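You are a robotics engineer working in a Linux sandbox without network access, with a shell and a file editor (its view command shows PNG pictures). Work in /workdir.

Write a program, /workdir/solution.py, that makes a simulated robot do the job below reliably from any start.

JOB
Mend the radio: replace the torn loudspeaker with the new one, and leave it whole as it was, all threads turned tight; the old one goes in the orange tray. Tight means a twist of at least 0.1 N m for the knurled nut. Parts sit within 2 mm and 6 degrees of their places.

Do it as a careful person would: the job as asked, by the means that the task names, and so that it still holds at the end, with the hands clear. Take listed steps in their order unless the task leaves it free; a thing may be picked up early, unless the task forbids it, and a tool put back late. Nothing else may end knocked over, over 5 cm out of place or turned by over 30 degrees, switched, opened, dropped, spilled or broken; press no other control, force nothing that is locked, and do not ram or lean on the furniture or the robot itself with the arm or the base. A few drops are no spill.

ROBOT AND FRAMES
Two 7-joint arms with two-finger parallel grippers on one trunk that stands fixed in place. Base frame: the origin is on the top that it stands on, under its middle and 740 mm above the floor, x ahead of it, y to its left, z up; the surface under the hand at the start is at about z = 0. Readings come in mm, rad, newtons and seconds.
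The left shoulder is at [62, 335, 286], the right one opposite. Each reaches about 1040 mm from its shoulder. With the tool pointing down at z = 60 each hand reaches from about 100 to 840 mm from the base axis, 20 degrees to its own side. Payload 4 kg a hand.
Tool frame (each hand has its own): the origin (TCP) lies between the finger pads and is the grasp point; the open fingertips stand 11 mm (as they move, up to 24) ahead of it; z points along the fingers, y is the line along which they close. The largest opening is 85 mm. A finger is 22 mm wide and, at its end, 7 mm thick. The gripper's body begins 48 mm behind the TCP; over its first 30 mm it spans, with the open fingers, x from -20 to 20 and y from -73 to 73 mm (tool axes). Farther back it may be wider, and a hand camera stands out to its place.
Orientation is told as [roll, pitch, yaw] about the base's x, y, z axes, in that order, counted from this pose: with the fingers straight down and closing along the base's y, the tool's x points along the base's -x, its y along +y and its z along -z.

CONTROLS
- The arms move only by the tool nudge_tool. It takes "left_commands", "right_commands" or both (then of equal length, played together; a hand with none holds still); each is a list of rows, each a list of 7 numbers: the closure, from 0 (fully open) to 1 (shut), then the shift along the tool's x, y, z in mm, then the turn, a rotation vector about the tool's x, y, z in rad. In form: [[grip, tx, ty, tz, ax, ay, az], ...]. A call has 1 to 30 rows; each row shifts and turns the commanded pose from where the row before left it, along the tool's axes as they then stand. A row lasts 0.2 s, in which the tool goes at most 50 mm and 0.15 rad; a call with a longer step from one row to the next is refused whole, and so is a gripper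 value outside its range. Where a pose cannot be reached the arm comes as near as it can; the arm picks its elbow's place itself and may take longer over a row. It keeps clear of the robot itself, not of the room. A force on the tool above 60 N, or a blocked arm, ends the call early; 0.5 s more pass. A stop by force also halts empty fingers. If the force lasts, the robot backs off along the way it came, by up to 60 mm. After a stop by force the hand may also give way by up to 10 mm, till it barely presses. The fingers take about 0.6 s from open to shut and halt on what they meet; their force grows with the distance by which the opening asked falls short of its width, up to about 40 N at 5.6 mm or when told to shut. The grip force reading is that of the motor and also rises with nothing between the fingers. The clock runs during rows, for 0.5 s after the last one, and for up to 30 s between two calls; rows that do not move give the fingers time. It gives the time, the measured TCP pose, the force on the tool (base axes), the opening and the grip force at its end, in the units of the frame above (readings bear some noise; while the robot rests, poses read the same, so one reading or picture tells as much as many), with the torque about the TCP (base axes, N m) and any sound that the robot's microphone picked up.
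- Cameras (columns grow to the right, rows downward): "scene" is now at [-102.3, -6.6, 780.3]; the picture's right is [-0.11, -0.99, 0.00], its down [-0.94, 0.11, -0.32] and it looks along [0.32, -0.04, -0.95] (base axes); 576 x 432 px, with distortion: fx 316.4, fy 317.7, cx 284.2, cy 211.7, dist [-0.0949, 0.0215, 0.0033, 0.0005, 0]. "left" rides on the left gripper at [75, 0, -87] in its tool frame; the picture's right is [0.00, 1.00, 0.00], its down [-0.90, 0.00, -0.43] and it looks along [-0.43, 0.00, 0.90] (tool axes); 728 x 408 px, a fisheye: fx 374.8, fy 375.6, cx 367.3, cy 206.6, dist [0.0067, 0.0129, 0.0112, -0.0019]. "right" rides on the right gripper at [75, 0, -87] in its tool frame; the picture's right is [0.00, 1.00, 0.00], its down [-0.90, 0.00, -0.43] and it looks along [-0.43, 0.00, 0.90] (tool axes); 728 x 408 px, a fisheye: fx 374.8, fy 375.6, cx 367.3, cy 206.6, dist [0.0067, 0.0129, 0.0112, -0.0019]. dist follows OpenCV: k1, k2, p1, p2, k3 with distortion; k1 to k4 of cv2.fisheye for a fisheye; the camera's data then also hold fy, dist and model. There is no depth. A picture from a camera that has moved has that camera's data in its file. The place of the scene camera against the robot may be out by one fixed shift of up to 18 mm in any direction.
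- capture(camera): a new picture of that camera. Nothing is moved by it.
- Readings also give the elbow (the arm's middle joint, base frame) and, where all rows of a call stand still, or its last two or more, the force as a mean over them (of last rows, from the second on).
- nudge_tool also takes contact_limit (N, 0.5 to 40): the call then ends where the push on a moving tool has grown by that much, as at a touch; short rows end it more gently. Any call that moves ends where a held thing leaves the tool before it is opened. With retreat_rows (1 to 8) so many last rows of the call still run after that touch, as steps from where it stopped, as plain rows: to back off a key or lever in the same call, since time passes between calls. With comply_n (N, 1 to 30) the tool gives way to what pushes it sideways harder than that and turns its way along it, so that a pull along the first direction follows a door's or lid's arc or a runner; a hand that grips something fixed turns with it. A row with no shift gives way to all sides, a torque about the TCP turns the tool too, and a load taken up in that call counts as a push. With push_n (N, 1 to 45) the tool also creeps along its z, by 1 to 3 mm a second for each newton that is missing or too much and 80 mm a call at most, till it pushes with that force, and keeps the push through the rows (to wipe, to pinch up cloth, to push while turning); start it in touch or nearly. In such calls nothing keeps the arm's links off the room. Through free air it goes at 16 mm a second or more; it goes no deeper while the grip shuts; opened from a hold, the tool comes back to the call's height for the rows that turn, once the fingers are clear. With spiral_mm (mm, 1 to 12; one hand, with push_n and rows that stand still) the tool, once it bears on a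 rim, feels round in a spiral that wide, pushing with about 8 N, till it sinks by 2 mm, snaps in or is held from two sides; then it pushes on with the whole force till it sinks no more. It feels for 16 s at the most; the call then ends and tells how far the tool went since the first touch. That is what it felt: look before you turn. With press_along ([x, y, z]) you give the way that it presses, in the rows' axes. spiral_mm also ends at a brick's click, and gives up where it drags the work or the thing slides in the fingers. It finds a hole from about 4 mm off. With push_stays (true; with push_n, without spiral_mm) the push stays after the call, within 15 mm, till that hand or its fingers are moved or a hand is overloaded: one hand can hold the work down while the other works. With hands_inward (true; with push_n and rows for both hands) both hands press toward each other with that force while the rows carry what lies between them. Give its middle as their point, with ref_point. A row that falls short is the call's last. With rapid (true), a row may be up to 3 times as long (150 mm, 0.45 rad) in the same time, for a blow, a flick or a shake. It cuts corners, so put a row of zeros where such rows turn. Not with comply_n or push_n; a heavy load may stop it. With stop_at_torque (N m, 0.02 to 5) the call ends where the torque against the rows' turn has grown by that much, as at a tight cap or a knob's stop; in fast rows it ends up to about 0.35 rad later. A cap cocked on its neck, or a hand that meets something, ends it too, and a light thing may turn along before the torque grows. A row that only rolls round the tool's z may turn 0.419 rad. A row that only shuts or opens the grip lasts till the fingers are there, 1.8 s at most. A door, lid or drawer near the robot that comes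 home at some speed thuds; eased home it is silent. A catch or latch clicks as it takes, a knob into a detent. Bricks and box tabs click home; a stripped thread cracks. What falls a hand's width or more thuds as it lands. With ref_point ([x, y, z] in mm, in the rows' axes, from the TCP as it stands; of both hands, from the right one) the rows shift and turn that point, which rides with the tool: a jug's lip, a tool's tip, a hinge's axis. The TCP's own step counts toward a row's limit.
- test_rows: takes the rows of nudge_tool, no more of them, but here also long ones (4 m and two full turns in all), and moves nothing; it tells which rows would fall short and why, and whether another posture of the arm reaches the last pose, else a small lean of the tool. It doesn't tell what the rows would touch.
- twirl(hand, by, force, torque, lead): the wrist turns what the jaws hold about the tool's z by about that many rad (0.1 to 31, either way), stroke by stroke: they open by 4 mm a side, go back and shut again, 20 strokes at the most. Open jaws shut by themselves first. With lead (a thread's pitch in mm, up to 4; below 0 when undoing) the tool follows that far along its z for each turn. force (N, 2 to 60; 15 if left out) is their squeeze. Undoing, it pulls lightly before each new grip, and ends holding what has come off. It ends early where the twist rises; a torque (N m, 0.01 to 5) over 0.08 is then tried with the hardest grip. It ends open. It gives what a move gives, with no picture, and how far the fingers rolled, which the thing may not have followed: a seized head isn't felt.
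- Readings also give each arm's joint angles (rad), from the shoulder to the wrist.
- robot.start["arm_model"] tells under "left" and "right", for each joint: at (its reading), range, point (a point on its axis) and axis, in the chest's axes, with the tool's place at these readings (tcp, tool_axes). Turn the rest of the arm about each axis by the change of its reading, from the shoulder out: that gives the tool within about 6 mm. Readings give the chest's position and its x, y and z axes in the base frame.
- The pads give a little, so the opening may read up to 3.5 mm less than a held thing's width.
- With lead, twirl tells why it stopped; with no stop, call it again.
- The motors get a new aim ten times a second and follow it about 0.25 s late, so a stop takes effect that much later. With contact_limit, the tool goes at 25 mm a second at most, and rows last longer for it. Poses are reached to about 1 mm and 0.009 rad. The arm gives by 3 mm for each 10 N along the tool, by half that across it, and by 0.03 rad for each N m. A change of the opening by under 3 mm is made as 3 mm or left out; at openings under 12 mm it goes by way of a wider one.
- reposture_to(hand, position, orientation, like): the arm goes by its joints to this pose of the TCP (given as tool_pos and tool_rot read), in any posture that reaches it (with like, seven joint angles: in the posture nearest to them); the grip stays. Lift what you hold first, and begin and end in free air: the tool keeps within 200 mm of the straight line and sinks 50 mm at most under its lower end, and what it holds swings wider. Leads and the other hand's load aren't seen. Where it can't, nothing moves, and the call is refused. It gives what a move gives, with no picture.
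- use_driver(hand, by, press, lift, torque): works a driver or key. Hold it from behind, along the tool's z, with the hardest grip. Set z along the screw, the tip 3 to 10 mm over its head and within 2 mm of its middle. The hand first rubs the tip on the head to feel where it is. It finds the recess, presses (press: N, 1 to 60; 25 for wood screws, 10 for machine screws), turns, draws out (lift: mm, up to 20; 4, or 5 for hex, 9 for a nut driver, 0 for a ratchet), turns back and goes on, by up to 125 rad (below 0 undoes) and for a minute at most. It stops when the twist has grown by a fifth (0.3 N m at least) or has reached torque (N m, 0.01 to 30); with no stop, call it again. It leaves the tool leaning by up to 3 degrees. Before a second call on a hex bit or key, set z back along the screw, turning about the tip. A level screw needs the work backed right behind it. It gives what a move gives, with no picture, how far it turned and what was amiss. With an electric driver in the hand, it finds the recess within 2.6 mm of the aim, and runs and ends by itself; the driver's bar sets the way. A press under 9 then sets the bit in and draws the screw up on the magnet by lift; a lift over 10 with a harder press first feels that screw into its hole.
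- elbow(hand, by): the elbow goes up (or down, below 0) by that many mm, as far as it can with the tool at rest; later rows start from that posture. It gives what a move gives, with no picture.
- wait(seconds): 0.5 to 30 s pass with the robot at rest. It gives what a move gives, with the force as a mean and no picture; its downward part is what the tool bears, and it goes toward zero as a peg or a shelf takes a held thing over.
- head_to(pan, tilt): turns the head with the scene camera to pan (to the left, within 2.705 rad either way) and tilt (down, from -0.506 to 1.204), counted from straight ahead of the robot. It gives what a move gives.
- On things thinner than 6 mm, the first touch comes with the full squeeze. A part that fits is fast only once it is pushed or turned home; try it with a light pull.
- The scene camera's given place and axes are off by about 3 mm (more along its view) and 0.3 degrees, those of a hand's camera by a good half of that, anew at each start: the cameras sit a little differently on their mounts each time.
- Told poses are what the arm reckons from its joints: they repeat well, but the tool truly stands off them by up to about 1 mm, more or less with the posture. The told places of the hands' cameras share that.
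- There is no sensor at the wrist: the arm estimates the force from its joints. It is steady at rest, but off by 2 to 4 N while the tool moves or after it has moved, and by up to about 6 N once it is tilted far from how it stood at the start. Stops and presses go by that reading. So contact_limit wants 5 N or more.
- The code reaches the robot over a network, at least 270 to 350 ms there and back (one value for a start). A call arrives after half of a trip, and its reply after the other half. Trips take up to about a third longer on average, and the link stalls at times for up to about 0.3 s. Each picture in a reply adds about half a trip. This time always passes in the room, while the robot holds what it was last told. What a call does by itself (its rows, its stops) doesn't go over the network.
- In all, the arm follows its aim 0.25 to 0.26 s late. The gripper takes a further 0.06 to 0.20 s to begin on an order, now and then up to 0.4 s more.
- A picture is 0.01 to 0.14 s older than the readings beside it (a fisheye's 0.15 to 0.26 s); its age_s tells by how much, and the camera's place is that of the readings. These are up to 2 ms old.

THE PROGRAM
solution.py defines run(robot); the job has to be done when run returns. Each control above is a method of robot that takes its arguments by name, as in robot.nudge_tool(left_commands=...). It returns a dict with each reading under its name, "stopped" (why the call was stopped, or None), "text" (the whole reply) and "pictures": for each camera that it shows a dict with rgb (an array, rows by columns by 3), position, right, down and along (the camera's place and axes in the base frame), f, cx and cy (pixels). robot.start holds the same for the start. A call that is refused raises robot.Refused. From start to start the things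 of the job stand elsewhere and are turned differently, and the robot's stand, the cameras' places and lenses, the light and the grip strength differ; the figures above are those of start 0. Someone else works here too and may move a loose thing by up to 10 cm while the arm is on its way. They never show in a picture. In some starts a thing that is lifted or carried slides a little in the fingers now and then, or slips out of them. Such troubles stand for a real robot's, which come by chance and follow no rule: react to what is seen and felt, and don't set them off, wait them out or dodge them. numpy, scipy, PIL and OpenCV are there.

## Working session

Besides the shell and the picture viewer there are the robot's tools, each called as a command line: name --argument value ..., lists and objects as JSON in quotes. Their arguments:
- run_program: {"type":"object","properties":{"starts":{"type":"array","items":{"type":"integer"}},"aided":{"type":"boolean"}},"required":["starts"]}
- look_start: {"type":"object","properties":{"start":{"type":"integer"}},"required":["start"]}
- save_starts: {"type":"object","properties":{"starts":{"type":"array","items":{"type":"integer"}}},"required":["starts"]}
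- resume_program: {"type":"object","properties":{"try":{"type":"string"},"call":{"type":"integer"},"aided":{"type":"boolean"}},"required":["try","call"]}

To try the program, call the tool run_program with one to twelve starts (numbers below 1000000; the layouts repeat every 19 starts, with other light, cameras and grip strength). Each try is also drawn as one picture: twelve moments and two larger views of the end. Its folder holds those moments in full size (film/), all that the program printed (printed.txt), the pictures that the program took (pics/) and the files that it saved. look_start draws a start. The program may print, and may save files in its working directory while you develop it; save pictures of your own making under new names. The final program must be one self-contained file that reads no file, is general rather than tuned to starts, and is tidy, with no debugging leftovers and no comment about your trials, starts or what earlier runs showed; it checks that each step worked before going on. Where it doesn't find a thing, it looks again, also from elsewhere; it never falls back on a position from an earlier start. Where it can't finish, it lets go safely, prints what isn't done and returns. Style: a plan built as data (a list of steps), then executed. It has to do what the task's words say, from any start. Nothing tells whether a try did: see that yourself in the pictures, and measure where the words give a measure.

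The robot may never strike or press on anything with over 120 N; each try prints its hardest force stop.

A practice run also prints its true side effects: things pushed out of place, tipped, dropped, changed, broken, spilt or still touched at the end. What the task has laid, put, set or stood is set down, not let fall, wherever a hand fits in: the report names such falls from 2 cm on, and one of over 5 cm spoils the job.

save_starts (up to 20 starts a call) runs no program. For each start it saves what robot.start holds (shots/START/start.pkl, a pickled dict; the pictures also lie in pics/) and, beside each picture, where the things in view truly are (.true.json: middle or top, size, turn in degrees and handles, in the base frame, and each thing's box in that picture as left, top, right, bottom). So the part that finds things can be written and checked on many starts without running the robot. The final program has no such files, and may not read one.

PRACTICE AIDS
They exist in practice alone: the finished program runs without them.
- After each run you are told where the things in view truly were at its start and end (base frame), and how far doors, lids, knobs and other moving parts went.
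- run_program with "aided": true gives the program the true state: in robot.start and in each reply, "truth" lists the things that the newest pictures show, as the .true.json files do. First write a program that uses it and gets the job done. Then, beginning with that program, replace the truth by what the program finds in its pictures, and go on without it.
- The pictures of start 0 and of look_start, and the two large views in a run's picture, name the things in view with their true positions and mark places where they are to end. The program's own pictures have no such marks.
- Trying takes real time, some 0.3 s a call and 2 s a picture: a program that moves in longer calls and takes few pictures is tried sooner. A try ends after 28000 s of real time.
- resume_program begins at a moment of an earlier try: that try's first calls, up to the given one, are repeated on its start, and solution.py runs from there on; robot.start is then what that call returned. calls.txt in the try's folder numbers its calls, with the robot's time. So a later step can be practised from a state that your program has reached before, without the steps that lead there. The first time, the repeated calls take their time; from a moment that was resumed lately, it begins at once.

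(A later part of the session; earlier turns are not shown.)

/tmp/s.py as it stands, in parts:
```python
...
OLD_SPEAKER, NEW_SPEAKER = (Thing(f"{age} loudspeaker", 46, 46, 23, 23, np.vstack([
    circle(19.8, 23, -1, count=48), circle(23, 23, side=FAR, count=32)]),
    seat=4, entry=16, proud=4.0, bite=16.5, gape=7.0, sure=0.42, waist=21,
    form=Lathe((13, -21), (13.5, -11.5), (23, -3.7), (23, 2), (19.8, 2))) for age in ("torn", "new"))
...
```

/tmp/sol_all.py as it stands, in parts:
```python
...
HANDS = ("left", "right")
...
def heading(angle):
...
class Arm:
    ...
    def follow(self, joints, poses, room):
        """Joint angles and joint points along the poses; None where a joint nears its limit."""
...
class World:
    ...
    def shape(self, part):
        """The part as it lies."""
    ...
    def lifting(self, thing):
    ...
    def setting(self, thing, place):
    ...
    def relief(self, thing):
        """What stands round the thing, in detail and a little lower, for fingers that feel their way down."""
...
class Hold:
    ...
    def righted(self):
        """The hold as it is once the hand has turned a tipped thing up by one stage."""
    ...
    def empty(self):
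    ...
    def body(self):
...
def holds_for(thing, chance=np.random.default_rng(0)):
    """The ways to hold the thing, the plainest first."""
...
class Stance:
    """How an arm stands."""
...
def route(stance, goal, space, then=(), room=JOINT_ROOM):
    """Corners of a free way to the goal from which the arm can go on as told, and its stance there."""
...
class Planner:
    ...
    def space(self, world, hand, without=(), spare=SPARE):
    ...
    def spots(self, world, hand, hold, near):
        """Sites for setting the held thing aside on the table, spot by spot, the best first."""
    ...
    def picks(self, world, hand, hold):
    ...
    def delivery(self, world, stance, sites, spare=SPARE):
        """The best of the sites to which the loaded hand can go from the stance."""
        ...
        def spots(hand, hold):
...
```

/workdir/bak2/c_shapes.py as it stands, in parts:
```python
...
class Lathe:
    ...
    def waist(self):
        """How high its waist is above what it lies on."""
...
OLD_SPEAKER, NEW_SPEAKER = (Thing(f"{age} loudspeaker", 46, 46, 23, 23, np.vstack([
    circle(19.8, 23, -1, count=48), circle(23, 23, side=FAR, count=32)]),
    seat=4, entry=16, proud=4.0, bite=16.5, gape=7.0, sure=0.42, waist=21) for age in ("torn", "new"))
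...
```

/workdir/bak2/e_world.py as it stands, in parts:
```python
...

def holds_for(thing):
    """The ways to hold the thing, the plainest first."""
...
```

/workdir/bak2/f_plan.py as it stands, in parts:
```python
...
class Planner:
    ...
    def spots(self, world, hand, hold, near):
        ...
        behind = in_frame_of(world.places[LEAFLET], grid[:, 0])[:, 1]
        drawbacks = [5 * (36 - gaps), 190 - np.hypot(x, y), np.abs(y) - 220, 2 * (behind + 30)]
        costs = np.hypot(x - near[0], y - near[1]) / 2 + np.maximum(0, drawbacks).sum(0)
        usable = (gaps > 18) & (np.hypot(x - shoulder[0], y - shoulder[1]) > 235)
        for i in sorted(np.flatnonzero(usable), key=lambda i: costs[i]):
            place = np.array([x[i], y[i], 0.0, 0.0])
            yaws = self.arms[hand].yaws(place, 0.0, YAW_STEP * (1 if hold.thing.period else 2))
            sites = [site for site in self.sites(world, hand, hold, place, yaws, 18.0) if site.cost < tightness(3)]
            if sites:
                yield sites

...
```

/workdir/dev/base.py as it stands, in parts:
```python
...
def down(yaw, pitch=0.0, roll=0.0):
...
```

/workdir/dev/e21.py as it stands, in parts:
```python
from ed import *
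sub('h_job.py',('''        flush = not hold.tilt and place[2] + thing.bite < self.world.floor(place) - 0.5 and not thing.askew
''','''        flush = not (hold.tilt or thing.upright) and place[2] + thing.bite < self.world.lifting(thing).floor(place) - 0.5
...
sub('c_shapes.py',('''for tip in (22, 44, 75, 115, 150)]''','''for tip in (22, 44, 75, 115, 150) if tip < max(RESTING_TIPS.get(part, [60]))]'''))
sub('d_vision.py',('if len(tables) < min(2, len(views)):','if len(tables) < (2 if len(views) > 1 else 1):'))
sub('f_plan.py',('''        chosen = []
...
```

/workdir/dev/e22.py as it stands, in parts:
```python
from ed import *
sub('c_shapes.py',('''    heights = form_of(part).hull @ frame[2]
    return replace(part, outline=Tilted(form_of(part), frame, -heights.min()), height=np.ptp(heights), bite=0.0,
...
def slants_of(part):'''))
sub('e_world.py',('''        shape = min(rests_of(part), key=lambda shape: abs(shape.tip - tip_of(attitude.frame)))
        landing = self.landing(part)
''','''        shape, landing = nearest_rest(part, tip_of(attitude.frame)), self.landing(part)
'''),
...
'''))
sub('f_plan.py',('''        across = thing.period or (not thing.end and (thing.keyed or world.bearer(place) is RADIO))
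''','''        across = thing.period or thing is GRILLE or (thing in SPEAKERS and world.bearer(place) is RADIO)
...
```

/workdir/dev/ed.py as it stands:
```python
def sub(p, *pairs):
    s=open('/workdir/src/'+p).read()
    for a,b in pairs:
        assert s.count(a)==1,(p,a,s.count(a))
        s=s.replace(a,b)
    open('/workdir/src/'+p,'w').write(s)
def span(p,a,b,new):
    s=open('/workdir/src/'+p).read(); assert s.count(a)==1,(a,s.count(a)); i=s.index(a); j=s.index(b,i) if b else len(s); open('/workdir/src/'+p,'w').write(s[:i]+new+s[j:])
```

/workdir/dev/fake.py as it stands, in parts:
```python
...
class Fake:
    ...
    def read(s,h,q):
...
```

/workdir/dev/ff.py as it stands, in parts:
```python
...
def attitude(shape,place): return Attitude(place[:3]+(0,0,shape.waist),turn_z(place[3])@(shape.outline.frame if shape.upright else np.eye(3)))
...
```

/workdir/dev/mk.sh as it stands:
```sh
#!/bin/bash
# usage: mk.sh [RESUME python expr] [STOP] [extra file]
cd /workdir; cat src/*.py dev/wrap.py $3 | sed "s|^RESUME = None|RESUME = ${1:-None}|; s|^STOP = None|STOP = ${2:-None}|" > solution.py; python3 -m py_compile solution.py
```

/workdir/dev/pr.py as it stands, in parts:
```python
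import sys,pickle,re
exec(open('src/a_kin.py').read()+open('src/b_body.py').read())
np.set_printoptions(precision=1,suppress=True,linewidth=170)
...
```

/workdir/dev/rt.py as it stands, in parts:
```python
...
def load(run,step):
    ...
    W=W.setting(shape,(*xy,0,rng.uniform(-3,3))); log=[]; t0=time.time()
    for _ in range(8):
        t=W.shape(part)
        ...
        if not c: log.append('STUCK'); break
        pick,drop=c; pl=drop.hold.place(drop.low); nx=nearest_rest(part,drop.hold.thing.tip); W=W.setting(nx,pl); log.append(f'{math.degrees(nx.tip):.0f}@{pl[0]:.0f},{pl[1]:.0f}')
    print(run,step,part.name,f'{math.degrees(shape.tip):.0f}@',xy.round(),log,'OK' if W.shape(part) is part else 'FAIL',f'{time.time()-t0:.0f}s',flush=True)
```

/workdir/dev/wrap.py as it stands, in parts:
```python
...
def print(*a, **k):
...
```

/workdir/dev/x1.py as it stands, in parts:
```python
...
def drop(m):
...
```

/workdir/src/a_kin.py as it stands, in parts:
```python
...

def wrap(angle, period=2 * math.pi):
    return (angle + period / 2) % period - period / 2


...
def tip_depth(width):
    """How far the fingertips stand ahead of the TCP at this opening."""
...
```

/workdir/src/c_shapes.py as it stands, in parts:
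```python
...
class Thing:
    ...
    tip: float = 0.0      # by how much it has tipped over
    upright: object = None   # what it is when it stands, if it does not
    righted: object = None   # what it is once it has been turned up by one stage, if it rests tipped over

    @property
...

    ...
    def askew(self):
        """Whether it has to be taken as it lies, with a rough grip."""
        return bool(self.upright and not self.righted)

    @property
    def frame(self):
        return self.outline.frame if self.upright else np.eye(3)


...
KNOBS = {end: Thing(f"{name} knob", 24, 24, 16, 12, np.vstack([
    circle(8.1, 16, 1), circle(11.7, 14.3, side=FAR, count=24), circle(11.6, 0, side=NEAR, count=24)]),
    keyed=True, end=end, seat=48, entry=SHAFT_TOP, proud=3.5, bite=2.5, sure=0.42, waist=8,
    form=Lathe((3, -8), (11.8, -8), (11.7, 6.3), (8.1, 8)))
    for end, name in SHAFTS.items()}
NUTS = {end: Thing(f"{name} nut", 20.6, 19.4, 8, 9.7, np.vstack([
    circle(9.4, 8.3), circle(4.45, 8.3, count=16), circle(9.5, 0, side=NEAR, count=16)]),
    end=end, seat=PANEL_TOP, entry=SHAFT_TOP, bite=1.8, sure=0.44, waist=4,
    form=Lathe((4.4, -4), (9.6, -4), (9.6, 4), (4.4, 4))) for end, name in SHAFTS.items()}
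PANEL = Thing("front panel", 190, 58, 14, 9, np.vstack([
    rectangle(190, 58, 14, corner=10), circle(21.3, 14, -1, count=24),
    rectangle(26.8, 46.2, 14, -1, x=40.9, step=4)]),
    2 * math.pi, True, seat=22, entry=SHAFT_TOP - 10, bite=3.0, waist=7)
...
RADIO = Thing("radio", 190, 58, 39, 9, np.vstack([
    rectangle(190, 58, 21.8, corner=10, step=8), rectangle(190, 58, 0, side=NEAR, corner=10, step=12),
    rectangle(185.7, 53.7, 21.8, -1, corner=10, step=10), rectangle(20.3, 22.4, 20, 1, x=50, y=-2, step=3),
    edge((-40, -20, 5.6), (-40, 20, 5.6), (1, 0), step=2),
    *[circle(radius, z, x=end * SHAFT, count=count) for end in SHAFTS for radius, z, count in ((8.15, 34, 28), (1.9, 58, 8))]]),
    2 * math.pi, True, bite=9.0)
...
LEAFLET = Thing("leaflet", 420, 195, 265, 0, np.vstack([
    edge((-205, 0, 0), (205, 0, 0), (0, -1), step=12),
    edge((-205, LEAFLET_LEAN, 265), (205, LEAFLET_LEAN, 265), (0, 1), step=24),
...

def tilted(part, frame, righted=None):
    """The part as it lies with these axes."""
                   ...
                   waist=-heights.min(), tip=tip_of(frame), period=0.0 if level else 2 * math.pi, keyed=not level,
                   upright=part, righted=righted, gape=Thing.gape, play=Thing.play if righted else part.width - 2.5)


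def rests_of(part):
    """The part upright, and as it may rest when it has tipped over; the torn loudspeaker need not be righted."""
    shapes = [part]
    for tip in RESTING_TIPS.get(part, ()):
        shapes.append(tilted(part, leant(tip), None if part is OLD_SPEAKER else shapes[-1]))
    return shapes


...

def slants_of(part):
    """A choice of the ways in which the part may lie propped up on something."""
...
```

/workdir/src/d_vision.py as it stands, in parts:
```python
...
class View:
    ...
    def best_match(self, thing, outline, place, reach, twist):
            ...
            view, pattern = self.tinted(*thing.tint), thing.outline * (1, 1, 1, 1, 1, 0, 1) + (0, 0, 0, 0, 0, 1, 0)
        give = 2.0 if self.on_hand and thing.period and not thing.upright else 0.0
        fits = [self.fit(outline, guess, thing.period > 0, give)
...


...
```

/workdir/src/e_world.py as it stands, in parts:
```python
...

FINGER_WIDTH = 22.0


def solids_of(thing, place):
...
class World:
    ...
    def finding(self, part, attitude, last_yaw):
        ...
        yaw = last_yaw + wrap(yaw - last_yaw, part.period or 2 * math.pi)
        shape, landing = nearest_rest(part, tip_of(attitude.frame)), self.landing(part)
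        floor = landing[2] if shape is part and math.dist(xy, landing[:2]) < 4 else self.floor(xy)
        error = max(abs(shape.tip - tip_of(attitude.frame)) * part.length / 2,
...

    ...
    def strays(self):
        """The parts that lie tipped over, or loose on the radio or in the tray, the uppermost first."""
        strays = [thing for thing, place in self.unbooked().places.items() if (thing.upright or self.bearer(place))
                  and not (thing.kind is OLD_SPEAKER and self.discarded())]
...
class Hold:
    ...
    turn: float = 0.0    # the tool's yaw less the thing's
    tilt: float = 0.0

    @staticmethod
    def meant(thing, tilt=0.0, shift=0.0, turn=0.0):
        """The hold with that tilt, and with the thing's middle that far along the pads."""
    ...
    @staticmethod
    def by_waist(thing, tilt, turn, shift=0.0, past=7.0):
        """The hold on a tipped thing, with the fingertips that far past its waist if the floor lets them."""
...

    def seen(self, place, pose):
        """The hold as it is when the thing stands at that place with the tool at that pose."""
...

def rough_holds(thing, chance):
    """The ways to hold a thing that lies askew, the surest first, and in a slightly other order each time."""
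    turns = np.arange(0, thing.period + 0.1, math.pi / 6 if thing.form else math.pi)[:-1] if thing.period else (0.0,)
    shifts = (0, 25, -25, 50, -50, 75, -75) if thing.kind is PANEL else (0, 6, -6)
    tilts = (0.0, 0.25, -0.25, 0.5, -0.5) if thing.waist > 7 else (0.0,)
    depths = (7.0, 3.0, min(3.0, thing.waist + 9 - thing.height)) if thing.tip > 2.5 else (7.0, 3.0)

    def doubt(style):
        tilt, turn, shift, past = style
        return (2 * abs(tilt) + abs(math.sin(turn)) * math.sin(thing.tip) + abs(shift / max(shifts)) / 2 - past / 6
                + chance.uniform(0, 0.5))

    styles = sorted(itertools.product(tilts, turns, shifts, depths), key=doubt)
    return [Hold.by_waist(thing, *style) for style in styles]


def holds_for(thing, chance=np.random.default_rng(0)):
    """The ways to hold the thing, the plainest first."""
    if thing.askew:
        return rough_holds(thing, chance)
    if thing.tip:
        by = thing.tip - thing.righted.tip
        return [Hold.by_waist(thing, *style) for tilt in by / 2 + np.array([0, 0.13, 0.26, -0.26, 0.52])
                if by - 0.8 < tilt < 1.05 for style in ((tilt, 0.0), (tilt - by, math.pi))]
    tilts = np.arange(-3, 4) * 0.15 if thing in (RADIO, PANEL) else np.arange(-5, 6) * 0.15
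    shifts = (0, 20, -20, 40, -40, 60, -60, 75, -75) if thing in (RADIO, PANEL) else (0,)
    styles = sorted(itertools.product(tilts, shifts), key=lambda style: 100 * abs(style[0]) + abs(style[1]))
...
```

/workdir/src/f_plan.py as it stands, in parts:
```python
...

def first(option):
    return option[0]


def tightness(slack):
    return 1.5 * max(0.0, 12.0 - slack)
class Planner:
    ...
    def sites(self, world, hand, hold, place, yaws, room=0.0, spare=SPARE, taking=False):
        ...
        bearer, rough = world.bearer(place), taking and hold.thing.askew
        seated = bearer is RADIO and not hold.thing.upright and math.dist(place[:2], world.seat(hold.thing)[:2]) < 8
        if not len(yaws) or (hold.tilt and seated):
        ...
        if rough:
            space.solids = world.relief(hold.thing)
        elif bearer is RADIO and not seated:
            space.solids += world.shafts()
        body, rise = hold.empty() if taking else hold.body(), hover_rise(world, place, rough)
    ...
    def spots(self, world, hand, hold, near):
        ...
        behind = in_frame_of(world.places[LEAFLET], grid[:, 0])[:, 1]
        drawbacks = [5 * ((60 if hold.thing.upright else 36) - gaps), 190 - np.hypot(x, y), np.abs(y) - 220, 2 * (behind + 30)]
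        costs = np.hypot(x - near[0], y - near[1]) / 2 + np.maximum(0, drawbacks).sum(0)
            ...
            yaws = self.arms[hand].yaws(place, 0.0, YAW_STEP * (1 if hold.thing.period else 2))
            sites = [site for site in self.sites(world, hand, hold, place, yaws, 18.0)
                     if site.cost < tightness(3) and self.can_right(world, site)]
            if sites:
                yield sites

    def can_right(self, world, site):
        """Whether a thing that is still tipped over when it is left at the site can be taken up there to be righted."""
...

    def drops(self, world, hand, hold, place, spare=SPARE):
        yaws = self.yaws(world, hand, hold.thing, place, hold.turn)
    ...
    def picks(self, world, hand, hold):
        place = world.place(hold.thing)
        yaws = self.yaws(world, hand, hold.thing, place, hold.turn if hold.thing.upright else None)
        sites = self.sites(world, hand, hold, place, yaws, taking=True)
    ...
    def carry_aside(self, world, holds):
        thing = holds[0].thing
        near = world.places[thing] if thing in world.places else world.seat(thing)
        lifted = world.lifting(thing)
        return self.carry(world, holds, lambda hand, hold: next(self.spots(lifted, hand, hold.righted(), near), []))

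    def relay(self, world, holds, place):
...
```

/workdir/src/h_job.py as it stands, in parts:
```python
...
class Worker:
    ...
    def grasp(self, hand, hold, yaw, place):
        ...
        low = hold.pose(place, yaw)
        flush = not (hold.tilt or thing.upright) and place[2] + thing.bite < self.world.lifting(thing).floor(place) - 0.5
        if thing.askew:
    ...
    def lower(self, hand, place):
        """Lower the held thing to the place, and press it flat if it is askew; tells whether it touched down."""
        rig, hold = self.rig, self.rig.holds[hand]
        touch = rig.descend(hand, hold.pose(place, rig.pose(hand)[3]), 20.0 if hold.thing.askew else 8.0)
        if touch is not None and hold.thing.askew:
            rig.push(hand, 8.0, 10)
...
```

```bash
cd /workdir/dev; cat > rt2.py <<'E'
from rt import *
def why(run,step,part,tip,xy):
    W,P=load(run,step); W=W.lifting(part); shape=nearest_rest(part,math.radians(tip)); print('==',run,part.name,tip,xy,'radio',W.places[RADIO].round(1),'leaflet',W.places[LEAFLET].round(1))
    for yaw in np.arange(0,360,30) if shape.period else [0]:
        w=W.setting(shape,(*xy,0,math.radians(yaw))); out=[]
        for hold in holds_for(shape):
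            for hand in HANDS:
                for pick in P.picks(w,hand,hold)[::3]:
                    drops=next(P.spots(W,hand,pick.hold.righted(),np.array(xy)),[])
                    way=route(replace(P.rests[hand],body=hold.empty()),pick.high,P.space(w,hand),[pick.low]); d=None
                    if way and drops:
                        j=way[1].arm.follow(way[1].joints,[pick.lifted]*2,-np.inf)[0][-1]; d=P.delivery(W,Stance(way[1].arm,pick.lifted,j,hold.body()),drops)
                    out.append(f'{hand[0]}{hold.tilt:.2f}:d{len(drops)}{"R" if way else "-"}{"D" if d else "-"}')
        if out: print(yaw,' '.join(out[:10]))
why('028_start10',16,NUTS[-1],90,(165,180)); why('029_start25',7,KNOBS[1],180,(10,-195)); why('028_start8',20,KNOBS[-1],90,(145,150)); why('028_start10',13,NEW_SPEAKER,60,(225,300))
E
timeout 500 python3 rt2.py
```

```text
== 028_start10 volume nut 90 (165, 180) radio [205.9  12.5   0.   -1.6] leaflet [280.3  45.9   0.   -1.7]
0 l-0.53:d0R- r-0.53:d1R-
30 r0.79:d1-- l-0.66:d1RD r-0.66:d1R- r-0.53:d1R-
60 r-0.53:d1R-
180 r-0.79:d1R- r-0.66:d1R- r-0.53:d1R-
210 r-0.53:d1R-
270 l-0.53:d0R-
330 l-0.53:d0R- r-0.53:d1R-
== 029_start25 tuning knob 180 (10, -195) radio [215.5   2.3   0.   -1.6] leaflet [270.6 -15.5   0.   -1.6]
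0 l0.79:d0R- l0.79:d0R- r0.79:d0R- l-0.66:d0R- l-0.66:d0R- r-0.66:d0R- l-0.53:d0R- l-0.53:d0R- r-0.53:d0R-
== 028_start8 volume knob 90 (145, 150) radio [185.1 -14.    0.   -1.3] leaflet [271.5 -38.    0.   -1.6]
0 l-0.53:d0R- r-0.53:d1R-
30 r0.79:d1R- l-0.79:d1RD r-0.79:d1RD l-0.66:d0R- r-0.66:d1R- r-0.53:d1R-
60 r-0.66:d1-- r-0.53:d1R-
180 r-0.79:d1RD r-0.66:d1R- r-0.53:d1R-
300 l-0.53:d0R- r-0.53:d1R-
330 l-0.53:d0R- r-0.53:d1R-
== 028_start10 new loudspeaker 60 (225, 300) radio [205.6  13.9   0.   -1.6] leaflet [280.3  45.9   0.   -1.7]
0 l-0.52:d1RD l-0.39:d1RD r-0.00:d0R-
30 l-0.39:d1RD r-0.00:d0R-
60 r-0.00:d0R-
90 r-0.00:d0R-
120 r-0.00:d0R-
150 r-0.00:d0R-
180 r-0.00:d0R-
210 r-0.00:d0R-
240 r0.52:d2RD r-0.52:d5RD r-0.39:d3RD r0.78:d4RD r-0.26:d2RD r0.26:d1RD r-0.78:d7RD r-0.00:d0R-
270 r0.52:d2RD r0.65:d3RD r0.78:d4RD r0.26:d1RD l-0.78:d1RD r-0.78:d7RD
300 r0.52:d2RD l-0.52:d1RD r-0.52:d5RD r0.65:d3RD l-0.39:d1RD r-0.39:d3RD r0.78:d4RD r-0.26:d2RD r0.26:d1RD r-0.00:d0R-
330 r0.52:d2RD r0.65:d3-- r-0.26:d2RD r0.26:d1RD r-0.00:d0R-
```

```bash
cd /workdir/dev; cat > e23.py <<'E'
from ed import *
sub('c_shapes.py',('''    righted: object = None   # what it is once it has been turned up by one stage, if it rests tipped over
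''',''),
('''        """Whether it has to be taken as it lies, with a rough grip."""
        return bool(self.upright and not self.righted)
''','''        return self.upright is not None
'''),
('''    upright: object = None   # what it is when it stands, if it does not''','''    upright: object = None   # what it is when it stands free, if it lies askew and needs a rough grip'''),
('return self.outline.frame if self.upright else np.eye(3)','return self.outline.frame if self.askew else np.eye(3)'),
('def tilted(part, frame, righted=None):','def tilted(part, frame):'),
('upright=part, righted=righted, gape=Thing.gape, play=Thing.play if righted else part.width - 2.5)','upright=part, gape=Thing.gape, play=part.width - 2.5)'))
span('c_shapes.py','def rests_of(part):','def slants_of','''def rests_of(part):
    """The part upright, and as it may rest when it has tipped over."""
    return [part, *(tilted(part, leant(tip)) for tip in RESTING_TIPS.get(part, ()))]


''')
sub('d_vision.py',('thing.period and not thing.upright else','thing.period and not thing.askew else'))
sub('e_world.py',('''        shape, landing = nearest_rest(part, tip_of(attitude.frame)), self.landing(part)
''','''        shape = min(rests_of(part), key=lambda shape: abs(shape.tip - tip_of(attitude.frame)))
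        landing = self.landing(part)
'''),('if (thing.upright or self.bearer(place))','if (thing.askew or self.bearer(place))'),
('''    tilt: float = 0.0

''','''    tilt: float = 0.0
    swing: float = 0.0   # by how much the tilt is changed once the thing is lifted, to right it

'''))
span('e_world.py','    def by_waist(','    def seen(self','''    def by_waist(thing, tilt, turn, shift, past, swing):
        """The hold on a thing that lies askew, with the fingertips that far past its waist."""
        depth = tip_depth(thing.width) - past
        offset = np.array([shift - depth * math.sin(tilt), 0, -depth * math.cos(tilt) - thing.waist])
        return Hold(thing, offset, turn, tilt, swing)

    def righted(self):
        """The hold as it is after its swing."""
        if not self.swing:
            return self
        after = tilted(self.thing.kind, leant(math.degrees(self.thing.tip - abs(self.swing))))
        offset = Rotation.from_rotvec([0, self.swing, 0]).apply(self.offset + (0, 0, self.thing.waist))
        return Hold(after, offset - (0, 0, after.waist), self.turn, self.tilt + self.swing)

''')
span('e_world.py','def rough_holds(','    tilts = np.arange(-3, 4)','''def rough_holds(thing, chance):
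    """The ways to hold a thing that lies askew, the best first, and in a slightly other order each time.

    Those are best that swing a turned part so far that it falls toward upright when it is let go."""
    swing = 1.25 if thing.tip > 2.6 else 0.87 if thing.tip > 1.2 else 0.6
    swing *= bool(thing.form and thing.tip > 0.6 and thing.kind is not OLD_SPEAKER)
    turns = [(turn, 0.0) for turn in np.arange(0, max(thing.period, 0.1), math.pi / 6 if thing.form else math.pi)]
    turns += [(0.0, -swing), (math.pi, swing)] * bool(swing)
    shifts = (0, 25, -25, 50, -50, 75, -75) if thing.kind is PANEL else (0, 6, -6)
    lower_edge = 0.0 if thing.form else thing.width / 2 * abs(thing.frame[2, 1])
    pasts = [lower_edge + 7, lower_edge + 3] + [thing.waist - thing.height + 7] * (thing.tip > 2.5)
    options = []
    for tilt, (turn, by), shift, past in itertools.product((0.0, 0.25, -0.25, 0.5, -0.5), turns, shifts, pasts):
        deepest = (thing.waist - 0.3 - FINGER_WIDTH / 2 * abs(math.sin(tilt))) / math.cos(tilt)
        if deepest > min(past, 0) and -0.8 < tilt + by < 1.05:
            doubt = (abs(tilt) + 2 * abs(tilt + by) + abs(math.sin(turn)) * math.sin(thing.tip) - 10 * abs(by)
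                     + abs(shift / max(shifts)) / 2 - past / 6 + chance.uniform(0, 0.5))
            options.append((doubt, Hold.by_waist(thing, tilt, turn, shift, min(past, deepest), by)))
    return [hold for _, hold in sorted(options, key=first)]


def holds_for(thing, chance=np.random.default_rng(0)):
    """The ways to hold the thing, the plainest first."""
    if thing.askew:
        return rough_holds(thing, chance)
''')
sub('f_plan.py',('''def first(option):
    return option[0]


''',''),
('''            sites = [site for site in self.sites(world, hand, hold, place, yaws, 18.0)
                     if site.cost < tightness(3) and self.can_right(world, site)]
''','''            sites = [site for site in self.sites(world, hand, hold, place, yaws, 18.0) if site.cost < tightness(3)]
'''),
('not hold.thing.upright and','not hold.thing.askew and'),('(60 if hold.thing.upright else 36)','(60 if hold.thing.askew else 36)'),
('hold.turn if hold.thing.upright else None','hold.turn if hold.thing.askew else None'),
('''        return self.carry(world, holds, lambda hand, hold: next(self.spots(lifted, hand, hold.righted(), near), []))
''','''
        def sites(hand, hold):
            spots = self.spots(lifted, hand, hold.righted(), near)
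            return sum(itertools.islice(spots, 0, 13 if hold.swing else 1, 4), [])

        return self.carry(world, holds, sites)
'''))
span('f_plan.py','    def can_right(','    def drops(','')
sub('a_kin.py',('''def wrap(angle,''','''def first(option):
    return option[0]


def wrap(angle,'''))
sub('h_job.py',('not (hold.tilt or thing.upright)','not (hold.tilt or thing.askew)'),
('''        """Lower the held thing to the place, and press it flat if it is askew; tells whether it touched down."""''','''        """Lower the held thing to the place, pressing it flat if it is a plate; tells whether it touched down."""'''),
('20.0 if hold.thing.askew else 8.0','14.0 if hold.thing.askew else 8.0'),
('if touch is not None and hold.thing.askew:','if touch is not None and hold.thing.askew and not hold.thing.form:'))
s=open('rt.py').read()
s=s.replace("nx=nearest_rest(part,drop.hold.thing.tip);","nx=min(rests_of(part),key=lambda r:abs(r.tip-drop.hold.thing.tip+0.1*(r.tip==0)*0-0.0)-(0.35 if r.tip==0 else 0));")
s=s.replace("log.append(f'{math.degrees(nx.tip):.0f}@","log.append(f'{pick.hold.tilt:.1f}>{drop.hold.tilt:.1f} {math.degrees(nx.tip):.0f}@").replace("range(8)","range(6)")
open('rt.py','w').write(s)
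E
python3 e23.py; (timeout 500 python3 rt.py 1 14 > /tmp/f1.txt 2>&1 & timeout 500 python3 rt.py 2 14 > /tmp/f2.txt 2>&1; wait); cat /tmp/f1.txt /tmp/f2.txt | cut -c1-170
```

```text
028_start8 13 new loudspeaker 180@ [131. -25.] ['-0.2>1.0 90@250,300', '-0.2>0.6 60@10,-210', '0.2>0.8 0@-5,-210'] OK 5s
029_start24 7 tuning knob 90@ [159. -18.] ['0.0>0.0 90@67,195', '0.2>0.2 90@67,195', '0.0>0.0 90@67,195', '-0.5>0.4 0@67,195'] OK 1s
028_start10 9 tuning nut 90@ [  17. -117.] ['-0.5>0.4 0@15,-195'] OK 1s
029_start24 9 tuning nut 90@ [259.  46.] ['STUCK'] FAIL 1s
029_start23 13 new loudspeaker 90@ [139.  13.] ['0.0>0.0 90@-9,-195', '0.0>0.9 60@-9,-195', '-0.2>0.3 0@-9,-150'] OK 1s
028_start10 16 volume nut 90@ [259.  30.] ['0.0>0.0 90@165,180', '-0.2>0.6 0@210,225'] OK 1s
029_start17 13 new loudspeaker 180@ [114.  -3.] ['-0.5>0.8 90@-5,-195', '0.0>0.9 60@-5,-195', '-0.2>0.3 0@-5,-195'] OK 2s
028_start3 9 tuning nut 90@ [237. -87.] ['0.0>0.9 0@22,195'] OK 0s
028_start4 7 tuning knob 180@ [169.  -3.] ['-0.2>1.0 90@-4,210', '0.0>0.0 90@-4,210', '-0.2>0.6 0@-4,210'] OK 3s
029_start22 7 tuning knob 180@ [122.  85.] ['0.5>-0.8 90@-13,180', '-0.2>0.6 0@-13,195'] OK 1s
029_start23 20 volume knob 90@ [265.  83.] ['0.2>-0.6 0@231,180'] OK 1s
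029_start17 20 volume knob 90@ [113. 127.] ['0.5>-0.4 0@115,150'] OK 0s
028_start4 7 tuning knob 180@ [164.  30.] ['-0.2>1.0 90@26,240', '0.5>0.5 90@11,210', '0.0>0.9 0@11,210'] OK 3s
028_start3 9 tuning nut 90@ [50. 70.] ['-0.2>-0.2 90@22,195', '0.2>-0.6 0@-8,180'] OK 1s
029_start22 9 tuning nut 90@ [ 51. 189.] ['0.0>0.0 90@17,195', '0.0>0.0 90@17,195', '0.0>0.0 90@17,195', '0.0>0.0 90@17,195', '0.0>0.0 90@17,195', '0.0>0.0 90@17,195'] FA
029_start25 7 tuning knob 180@ [136. -27.] ['0.5>-0.8 90@190,-285', '0.5>-0.4 0@160,-270'] OK 4s
028_start10 13 new loudspeaker 90@ [152. -62.] ['0.0>0.9 60@225,300', '0.0>0.6 0@225,300'] OK 1s
029_start17 9 tuning nut 90@ [82. 82.] ['0.2>-0.6 0@25,165'] OK 0s
029_start16 13 new loudspeaker 60@ [288. 168.] ['0.0>0.6 0@193,285'] OK 2s
029_start23 16 volume nut 90@ [161.  46.] ['0.0>0.0 90@171,165', '-0.5>0.4 0@111,75'] OK 1s
028_start6 16 volume nut 90@ [79. 19.] ['0.5>0.5 90@55,180', '0.0>0.0 90@55,180', '0.0>0.9 0@55,180'] OK 2s
029_start16 9 tuning nut 90@ [163.  34.] ['-0.2>0.6 0@238,-240'] OK 1s
028_start11 13 new loudspeaker 180@ [115. -19.] ['0.5>-0.8 90@249,-255', '0.0>0.9 60@234,-255', '0.0>0.6 0@249,-240'] OK 2s
028_start8 20 volume knob 90@ [153. 117.] ['0.2>-0.6 0@115,150'] OK 0s
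028_start10 7 tuning knob 90@ [139.  41.] ['0.0>0.0 90@195,300', '0.0>0.9 0@195,300'] OK 1s
028_start3 16 volume nut 90@ [179. -11.] ['0.0>0.9 0@67,-210'] OK 1s
029_start22 20 volume knob 90@ [165.  79.] ['0.2>-0.6 0@122,150'] OK 1s
029_start16 13 new loudspeaker 180@ [108.  48.] ['0.5>-0.8 90@148,255', '-0.5>0.4 60@208,300', '0.0>0.6 0@193,285'] OK 2s
```

```bash
cd /workdir/dev; cat > e24.py <<'E'
from ed import *
sub('f_plan.py',('(60 if hold.thing.askew else 36)','(44 if hold.thing.askew else 36)'),
('''        near = world.places[thing] if thing in world.places else world.seat(thing)
''','''        near = world.places[thing] if thing in world.places else world.seat(thing)
        near = near[:2] + CHANCE.normal(0, 90, 2) * thing.askew
'''),
('0, 13 if hold.swing else 1, 4)','0, 25 if hold.swing else 1, 8)'))
sub('e_world.py',('def rough_holds(thing, chance):','def rough_holds(thing):'),('chance.uniform','CHANCE.uniform'),
('def holds_for(thing, chance=np.random.default_rng(0)):','def holds_for(thing):'),('rough_holds(thing, chance)','rough_holds(thing)'),
('FINGER_WIDTH = 22.0\n','FINGER_WIDTH = 22.0\nCHANCE = np.random.default_rng(0)   # varies the choices that may have to be made again\n'))
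E
python3 e24.py; (timeout 500 python3 rt.py 1 40 > /tmp/f1.txt 2>&1 & timeout 500 python3 rt.py 2 40 > /tmp/f2.txt 2>&1; wait); cat /tmp/f1.txt /tmp/f2.txt | grep -c OK;  cat /tmp/f1.txt /tmp/f2.txt | awk -F"@" 'NF>5 || /FAIL/' | cut -c1-200
```

```text
73
029_start24 7 tuning knob 90@ [159. -18.] ['0.0>0.0 90@67,180', '0.0>0.0 90@22,210', '0.0>0.0 90@-23,195', '-0.2>0.6 0@82,195'] OK 1s
029_start24 9 tuning nut 90@ [259.  46.] ['STUCK'] FAIL 1s
029_start19 9 tuning nut 90@ [253. -68.] ['STUCK'] FAIL 1s
029_start19 16 volume nut 90@ [239. -59.] ['STUCK'] FAIL 1s
029_start24 16 volume nut 90@ [258. -57.] ['STUCK'] FAIL 1s
029_start23 16 volume nut 90@ [256.  39.] ['STUCK'] FAIL 1s
028_start2 20 volume knob 180@ [ 230. -107.] ['STUCK'] FAIL 1s
029_start24 13 new loudspeaker 180@ [ 91. -51.] ['-0.5>0.8 90@7,-255', '-0.2>-0.2 90@-8,-255', '-0.2>-0.2 90@22,-240', '-0.2>-0.2 90@-8,-255', '-0.2>-0.2 90@-8,-120', '0.2>-0.6 60@52,-90'] FAIL 3s
```

```bash
cd /workdir/dev; cat > e25.py <<'E'
from ed import *
sub('f_plan.py',('''            space.solids = world.relief(hold.thing)
''','''            space.solids = world.relief(hold.thing)
            space.leaflet = space.leaflet + (*(8 * heading(space.leaflet[3] + math.pi / 2)), 0, 0)
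'''))
E
python3 e25.py; (timeout 500 python3 rt.py 1 40 > /tmp/f1.txt 2>&1 & timeout 500 python3 rt.py 2 40 > /tmp/f2.txt 2>&1; wait); cat /tmp/f1.txt /tmp/f2.txt | grep -c OK;  cat /tmp/f1.txt /tmp/f2.txt | awk -F"@" '/FAIL/' | cut -c1-200; cd ..; dev/mk.sh '("031_start2",7,"tuning knob",(230.5,70.5,-2.59),84)' 8
```

```text
78
029_start24 9 tuning nut 90@ [259.  46.] ['STUCK'] FAIL 1s
029_start23 16 volume nut 90@ [256.  39.] ['STUCK'] FAIL 1s
```

resume_program --try "031_start2" --call 84 --aided true

```text
start 2: the program ran to its end; ended at 546 s after 81 calls; force stops 0; side effects: none; picture: runs/036_start2/film.png
truly, at the start (base frame, mm): radio case middle [140.0, 35.0, 29.0], turned -118.0 degrees; new loudspeaker middle [6.0, 217.0, 12.0], turned 106.0 degrees; speaker grille middle [140.0, 35.0, 34.0], turned -118.0 degrees; radio front panel middle [140.0, 35.0, 29.0], turned -118.0 degrees; knurled nut middle [172.0, 97.0, 40.0], turned -118.0 degrees; radio knob middle [172.0, 97.0, 56.0], turned -118.0 degrees; knurled nut middle [108.0, -27.0, 40.0], turned -118.0 degrees; radio knob middle [108.0, -27.0, 56.0], turned -118.0 degrees; orange tray top [80.0, -190.0, 4.0], turned -90.0 degrees; leaflet middle [350.0, 33.0, 133.0], turned -94.0 degrees
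truly, at the end (base frame, mm): radio case middle [190.0, 0.0, 29.0], turned -90.0 degrees; new loudspeaker middle [58.0, 195.0, 12.0], turned 107.0 degrees; speaker grille middle [190.0, 0.0, 34.0], turned -90.0 degrees; radio front panel middle [190.0, 0.0, 29.0], turned -90.0 degrees; knurled nut middle [190.0, 70.0, 40.0], turned -90.0 degrees; radio knob middle [120.0, -89.0, 8.0], turned -104.0 degrees; knurled nut middle [190.0, -70.0, 40.0], turned -90.0 degrees; radio knob middle [-28.0, 196.0, 8.0], turned -109.0 degrees; orange tray top [80.0, -190.0, 4.0], turned -90.0 degrees; leaflet middle [350.0, 33.0, 133.0], turned -94.0 degrees; orange tray middle [80.0, -190.0, 13.0], turned -90.0 degrees
found tuning knob [231.8 57.5 13.3] tip 129 yaw -22 score 0.51 as tip 129 askew True at [231.8 57.5 0.3 -3.52]
found tuning knob [-38.4 198.8 7.5] tip 178 yaw -169 score 0.71 as tip 180 askew True at [-38.4 198.8 0.0 -3.41]
found tuning knob [-56.2 210.6 10.7] tip 86 yaw 136 score 0.49 as tip 90 askew True at [-56.2 210.6 0.0 -3.69]
found tuning knob [-27.6 196.0 7.0] tip 1 yaw 114 score 0.69 as tip 0 askew False at [-27.6 196.0 0.0 -3.40]
```

```bash
cd /workdir/dev; cat > e26.py <<'E'
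from ed import *
sub('f_plan.py',('''        drawbacks = [5 * ((44 if hold.thing.askew else 36) - gaps), 190 - np.hypot(x, y), np.abs(y) - 220, 2 * (behind + 30)]
''','''        drawbacks = [5 * (36 - gaps), 190 - np.hypot(x, y), np.abs(y) - 220, 2 * (behind + 30)]
        if hold.thing.askew:
            drawbacks += [3 * (44 - gaps), 5 * (80 - np.minimum(x - world.span[0], world.span[1] - x))]
'''))
E
python3 e26.py; (timeout 500 python3 rt.py 1 40 > /tmp/f1.txt 2>&1 & timeout 500 python3 rt.py 2 40 > /tmp/f2.txt 2>&1; wait); cat /tmp/f1.txt /tmp/f2.txt | grep -c OK;  cat /tmp/f1.txt /tmp/f2.txt | awk -F"@" '/FAIL/' | cut -c1-200; cd ..; dev/mk.sh '("031_start4",15,"front panel",(217.7,110.4,-2.25),247)' 16
```

```text
75
029_start24 7 tuning knob 90@ [159. -18.] ['0.0>0.0 90@67,180', '0.0>0.0 90@37,195', '0.0>0.0 90@37,195', '0.2>0.2 90@82,210', '0.2>0.2 90@37,210', '-0.2>-0.2 90@37,225'] FAIL 1s
029_start24 9 tuning nut 90@ [259.  46.] ['STUCK'] FAIL 1s
029_start17 13 new loudspeaker 180@ [114.  -3.] ['-0.5>0.8 90@10,-225', '-0.2>-0.2 90@25,-210', '0.0>0.0 90@25,-210', '0.0>0.0 90@25,-210', '0.0>0.0 90@25,-210', '0.0>0.0 90@160,-255'] FAIL 2s
029_start22 9 tuning nut 90@ [ 51. 189.] ['0.0>0.0 90@32,195', '0.0>0.0 90@32,195', '0.0>0.0 90@47,195', '0.0>0.0 90@47,195', '0.0>0.0 90@32,195', '0.0>0.0 90@47,195'] FAIL 1s
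029_start23 16 volume nut 90@ [256.  39.] ['STUCK'] FAIL 1s
```

resume_program --try "031_start4" --call 247 --aided true

```text
start 4: the program ran to its end; ended at 16769 s after 3792 calls; force stops 0; side effects: none; picture: runs/037_start4/film.png
truly, at the start (base frame, mm): radio case middle [160.0, 61.0, 29.0], turned -130.0 degrees; new loudspeaker middle [152.0, 230.0, 12.0], turned 125.0 degrees; speaker grille middle [160.0, 61.0, 34.0], turned -130.0 degrees; radio front panel middle [160.0, 61.0, 29.0], turned -130.0 degrees; knurled nut middle [204.0, 115.0, 40.0], turned -130.0 degrees; radio knob middle [204.0, 115.0, 56.0], turned -130.0 degrees; knurled nut middle [115.0, 7.0, 40.0], turned -130.0 degrees; radio knob middle [115.0, 7.0, 56.0], turned -130.0 degrees; orange tray top [130.0, -190.0, 4.0], turned -90.0 degrees; leaflet middle [393.0, -94.0, 133.0], turned -88.0 degrees; orange tray middle [130.0, -190.0, 13.0], turned -90.0 degrees
truly, at the end (base frame, mm): 
] tip 5 yaw 60 score 0.39 as tip 5 askew True at [173.0 196.7 0.0 1.05]
The front panel is nowhere to be seen.
The front panel is nowhere to be seen.
The front panel is nowhere to be seen.
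found front panel [172.6 196.1 2.2] tip 2 yaw 60 score 0.36 as tip 2 askew True at [172.6 196.1 0.0 1.05]
The front panel is nowhere to be seen.
The front panel is nowhere to be seen.
The front panel is nowhere to be seen.
While trying to put back the front panel: the fallen parts cannot be set right.
The front panel is nowhere to be seen.
The front panel is nowhere to be seen.
The front panel is nowhere to be seen.
The front panel is nowhere to be seen.
The front panel is nowhere to be seen.
The front panel is nowhere to be seen.
The front panel is nowhere to be seen.
The front panel is nowhere to be seen.
While trying to put back the front panel: the fallen parts cannot be set right.
The front panel is nowhere to be seen.
The front panel is nowhere to be seen.
The front panel is nowhere to be seen.
The front panel is nowhere to be seen.
The front panel is nowhere to be seen.
The front panel is nowhere to be seen.
The front panel is nowhere to be seen.
The front panel is nowhere to be seen.
While trying to put back the front panel: the fallen parts cannot be set right.
The front panel is nowhere to be seen.
The front panel is nowhere to be seen.
The front panel is nowhere to be seen.
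The front panel is nowhere to be seen.
The front panel is nowhere to be seen.
The front panel is nowhere to be seen.
The front panel is nowhere to be seen.
The front panel is nowhere to be seen.
While trying to put back the front panel: the fallen parts cannot be set right.
The front panel is nowhere to be seen.
The front panel is nowhere to be seen.
The front panel is nowhere to be seen.
The front panel is nowhere to be seen.
The front panel is nowhere to be seen.
The front panel is nowhere to be seen.
The front panel is nowhere to be seen.
The front panel is nowhere to be seen.
While trying to put back the front panel: the fallen parts cannot be set right.
The front panel is nowhere to be seen.
The front panel is nowhere to be seen.
The front panel is nowhere to be seen.
The front panel is nowhere to be seen.
The front panel is nowhere to be seen.
The front panel is nowhere to be seen.
The front panel is nowhere to be seen.
The front panel is nowhere to be seen.
While trying to put back the front panel: the fallen parts cannot be set right.
FAILED at 15 put back the front panel call 4039
```

```bash
cd /workdir/dev; python3 lg.py 037_4 247 420 s | grep -v "^    see" | sed -E 's/case [^|]*\|//; s/(loudspeaker|ring|grille|tray) [^|]*\|?//g' | cut -c1-200 | awk '!/capture/ || NR<12 || NR%6==0' | head -60; grep -n "grasp" ../runs/037_start4/log.txt | head -5
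```

```text
251 capture right     panel 230,101 z-1 y-142 TILT40| knob 127,-75 z0 y-90| knob 81,180 z0 y-75 | loudsp
253 capture right     panel 230,101 z-1 y-142 TILT40| knob 127,-75 z0 y-90| knob 81,180 z0 y-75 | 
255 capture right     panel 230,101 z-1 y-142 TILT40| knob 127,-75 z0 y-90| knob 81,180 z0 y-75 | loudsp
    attitudes front panel x1 at [217.7 110.4 0.0 -2.25] 16s: [331.5 51.4 21.8] tip 2 yaw 87 score 0.24 | [220.5 -24.7 25.6] tip 2 yaw -87 score 0.24 | [227.6 105.9 26.1] tip 7 yaw -141 score 0.23
    attitudes front panel x24 at [217.7 110.4 0.0 -2.25] 73s: [230.6 102.6 34.1] tip 40 yaw -142 score 0.68 | [230.6 102.6 34.0] tip 40 yaw -142 score 0.68 | [230.6 102.6 34.0] tip 40 yaw -142 score 0
257 capture right     panel 230,101 z-1 y-142 TILT40| knob 127,-75 z0 y-90| knob 81,180 z0 y-75 | loudsp
259 capture right     panel 230,101 z-1 y-142 TILT40| knob 127,-75 z0 y-90| knob 81,180 z0 y-75 | 
261 capture right     panel 230,101 z-1 y-142 TILT40| knob 127,-75 z0 y-90| knob 81,180 z0 y-75 | loudsp
    suspect front panel: [230.6 102.5 33.7] tip 40 yaw -142 score 0.65
!! found front panel [230.6 102.5 33.7] tip 40 yaw -142 score 0.65 as tip 40 askew True at [230.6 102.5 0.0 -2.48]
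263 capture right     panel 230,101 z-1 y-142 TILT40| knob 127,-75 z0 y-90| knob 81,180 z0 y-75 | loudsp
    grasp front panel right tilt 0 turn 0 offset [25.0 0.0 -27.7] waist 33.7
    attitudes front panel x1 at [232.5 196.5 0.0 -2.35] 19s: [337.5 90.5 48.1] tip 5 yaw -164 score 0.19 | [196.3 88.1 13.0] tip 5 yaw -179 score 0.17 | [246.6 179.2 42.8] tip 3 yaw -136 score 0.16
    attitudes front panel x24 at [232.5 196.5 0.0 -2.35] 83s: [242.8 182.5 31.2] tip 11 yaw -130 score 0.17 | [247.3 178.1 42.7] tip 47 yaw -135 score 0.17 | [244.5 180.9 31.9] tip 46 yaw -134 score 0
    suspect front panel: None
    attitudes front panel x1 at [240.3 255.0 0.0 -2.35] 7s: [360.7 377.9 -2.8] tip 3 yaw 85 score 0.18 | [336.4 253.7 18.3] tip 4 yaw -1 score 0.18 | [335.6 146.1 57.6] tip 4 yaw -177 score 0.16
    suspect front panel: None
289 capture right     panel 235,191 z0 y-135 TILT90| knob 127,-75 z0 y-90| knob 81,180 z0 y-75 | lou
    attitudes front panel x1 at [240.3 85.0 0.0 -2.35] 15s: [232.4 9.4 17.8] tip 3 yaw 88 score 0.33 | [234.9 38.4 16.7] tip 4 yaw 87 score 0.32 | [231.2 11.9 -3.0] tip 3 yaw 87 score 0.32
    suspect front panel: None
    attitudes front panel x1 at [44.7 255.0 0.0 -2.35] 7s: [-66.0 161.3 15.5] tip 8 yaw 83 score 0.30 | [-69.5 284.1 10.8] tip 6 yaw -95 score 0.27 | [-80.3 244.5 2.2] tip 9 yaw -97 score 0.27
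    suspect front panel: None
    attitudes front panel x1 at [44.7 85.0 0.0 -2.35] 16s: [20.0 179.6 55.4] tip 8 yaw -169 score 0.20 | [-73.4 128.1 8.6] tip 3 yaw 88 score 0.19 | [-34.3 163.8 32.2] tip 2 yaw 90 score 0.19
    suspect front panel: None
306 capture right     panel 235,191 z0 y-135 TILT90| knob 127,-75 z0 y-90| knob 81,180 z0 y-75 | lou
    attitudes front panel x1 at [240.3 -85.0 0.0 -2.35] 15s: [233.7 -32.1 13.4] tip 8 yaw -91 score 0.31 | [234.9 35.1 9.7] tip 10 yaw 87 score 0.29 | [228.9 -67.9 13.0] tip 3 yaw -92 score 0.29
    suspect front panel: None
    attitudes front panel x1 at [44.7 -85.0 0.0 -2.35] 15s: [-64.4 -123.4 20.2] tip 4 yaw -91 score 0.29 | [-63.1 -81.8 21.4] tip 3 yaw 90 score 0.29 | [114.5 -211.7 19.7] tip 3 yaw 179 score 0.29
    suspect front panel: None
    attitudes front panel x1 at [240.3 -255.0 0.0 -2.35] 7s: [220.8 -157.7 6.1] tip 1 yaw 89 score 0.24 | [161.2 -154.1 2.3] tip 3 yaw -90 score 0.23 | [148.3 -215.8 16.3] tip 7 yaw -5 score 0.20
    suspect front panel: None
320 capture left     panel 235,191 z0 y-135 TILT90| knob 127,-75 z0 y-90| knob 81,180 z0 y-75 | loud
    attitudes front panel x1 at [44.7 -255.0 0.0 -2.35] 7s: [150.5 -229.7 12.6] tip 3 yaw 91 score 0.29 | [113.5 -232.3 9.9] tip 2 yaw 90 score 0.28 | [124.8 -167.1 19.0] tip 5 yaw -180 score 0.28
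    suspect front panel: None
!! The front panel is nowhere to be seen.
329 capture right     panel 235,191 z0 y-135 TILT90| knob 127,-75 z0 y-90| knob 81,180 z0 y-75 | lou
    grasp front panel right tilt 0 turn 3.14 offset [-25.0 0.0 -27.7] waist 33.7
    attitudes front panel x1 at [216.8 210.2 0.0 -2.35] 8s: [211.5 211.4 3.7] tip 2 yaw 42 score 0.32 | [211.5 211.4 3.7] tip 2 yaw 42 score 0.32 | [183.1 185.1 5.2] tip 3 yaw -138 score 0.29
    attitudes front panel x24 at [216.8 210.2 0.0 -2.35] 79s: [211.5 211.4 3.7] tip 2 yaw -138 score 0.33 | [215.0 213.3 5.3] tip 5 yaw -137 score 0.26 | [213.1 209.3 1.4] tip 13 yaw -138 score 0.25
    suspect front panel: None
    attitudes front panel x1 at [240.3 255.0 0.0 -2.35] 6s: [210.6 212.1 -0.8] tip 3 yaw 40 score 0.33 | [164.0 164.7 10.6] tip 7 yaw -138 score 0.29 | [238.4 206.8 55.8] tip 3 yaw -138 score 0.26
    suspect front panel: None
    attitudes front panel x1 at [240.3 85.0 0.0 -2.35] 15s: [219.3 205.9 4.5] tip 3 yaw -138 score 0.36 | [232.4 8.3 16.6] tip 3 yaw 88 score 0.35 | [233.7 13.8 22.8] tip 2 yaw 87 score 0.32
365 capture left     panel 212,211 z0 y-138 TILT180| knob 127,-75 z0 y-90| knob 81,180 z0 y-75 | lou
    suspect front panel: [218.4 206.9 5.9] tip 2 yaw -138 score 0.24
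    attitudes front panel x1 at [44.7 255.0 0.0 -2.35] 6s: [-70.8 163.2 11.8] tip 4 yaw 87 score 0.28 | [-63.2 244.9 16.5] tip 8 yaw -96 score 0.26 | [147.7 223.8 0.9] tip 6 yaw 112 score 0.23
    suspect front panel: None
376 capture left     panel 212,211 z0 y-138 TILT180| knob 127,-75 z0 y-90| knob 81,180 z0 y-75 | lou
    attitudes front panel x1 at [44.7 85.0 0.0 -2.35] 7s: [153.9 174.5 8.8] tip 2 yaw -140 score 0.20 | [-74.4 133.1 8.2] tip 3 yaw 93 score 0.18 | [-65.4 150.8 12.4] tip 8 yaw -27 score 0.18
    suspect front panel: None
    attitudes front panel x1 at [240.3 -85.0 0.0 -2.35] 15s: [229.6 -67.6 13.5] tip 4 yaw -91 score 0.34 | [231.9 -66.9 18.4] tip 2 yaw -93 score 0.31 | [230.5 -31.2 12.6] tip 3 yaw -93 score 0.30
    suspect front panel: None
    attitudes front panel x1 at [44.7 -85.0 0.0 -2.35] 14s: [-64.6 -138.5 43.6] tip 1 yaw 1 score 0.27 | [-61.3 -122.2 21.8] tip 1 yaw -89 score 0.26 | [-66.5 -125.2 14.1] tip 3 yaw -88 score 0.26
    suspect front panel: None
390 capture right     panel 212,211 z0 y-138 TILT180| knob 127,-75 z0 y-90| knob 81,180 z0 y-75 | lo
    attitudes front panel x1 at [240.3 -255.0 0.0 -2.35] 6s: [160.6 -153.9 3.1] tip 1 yaw -91 score 0.24 | [218.6 -155.4 1.9] tip 2 yaw 88 score 0.24 | [145.4 -227.9 12.3] tip 7 yaw 88 score 0.21
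    suspect front panel: None
    attitudes front panel x1 at [44.7 -255.0 0.0 -2.35] 6s: [147.5 -229.8 12.8] tip 12 yaw 90 score 0.31 | [145.2 -218.4 11.4] tip 0 yaw -180 score 0.30 | [126.5 -167.2 25.0] tip 6 yaw -180 score 0.27
    suspect front panel: None
!! The front panel is nowhere to be seen.
30:    grasp front panel right tilt 0.00 turn 0.00 offset [25.0 0.0 -27.7] waist 33.7
137:    grasp front panel right tilt 0.00 turn 3.14 offset [-25.0 0.0 -27.7] waist 33.7
246:    grasp front panel right tilt 0.00 turn 0.00 offset [25.0 0.0 -27.7] waist 33.7
347:    grasp front panel right tilt 0.00 turn 3.14 offset [0.0 0.0 -27.7] waist 33.7
467:    grasp front panel right tilt 0.00 turn 3.14 offset [0.0 0.0 -27.7] waist 33.7
```

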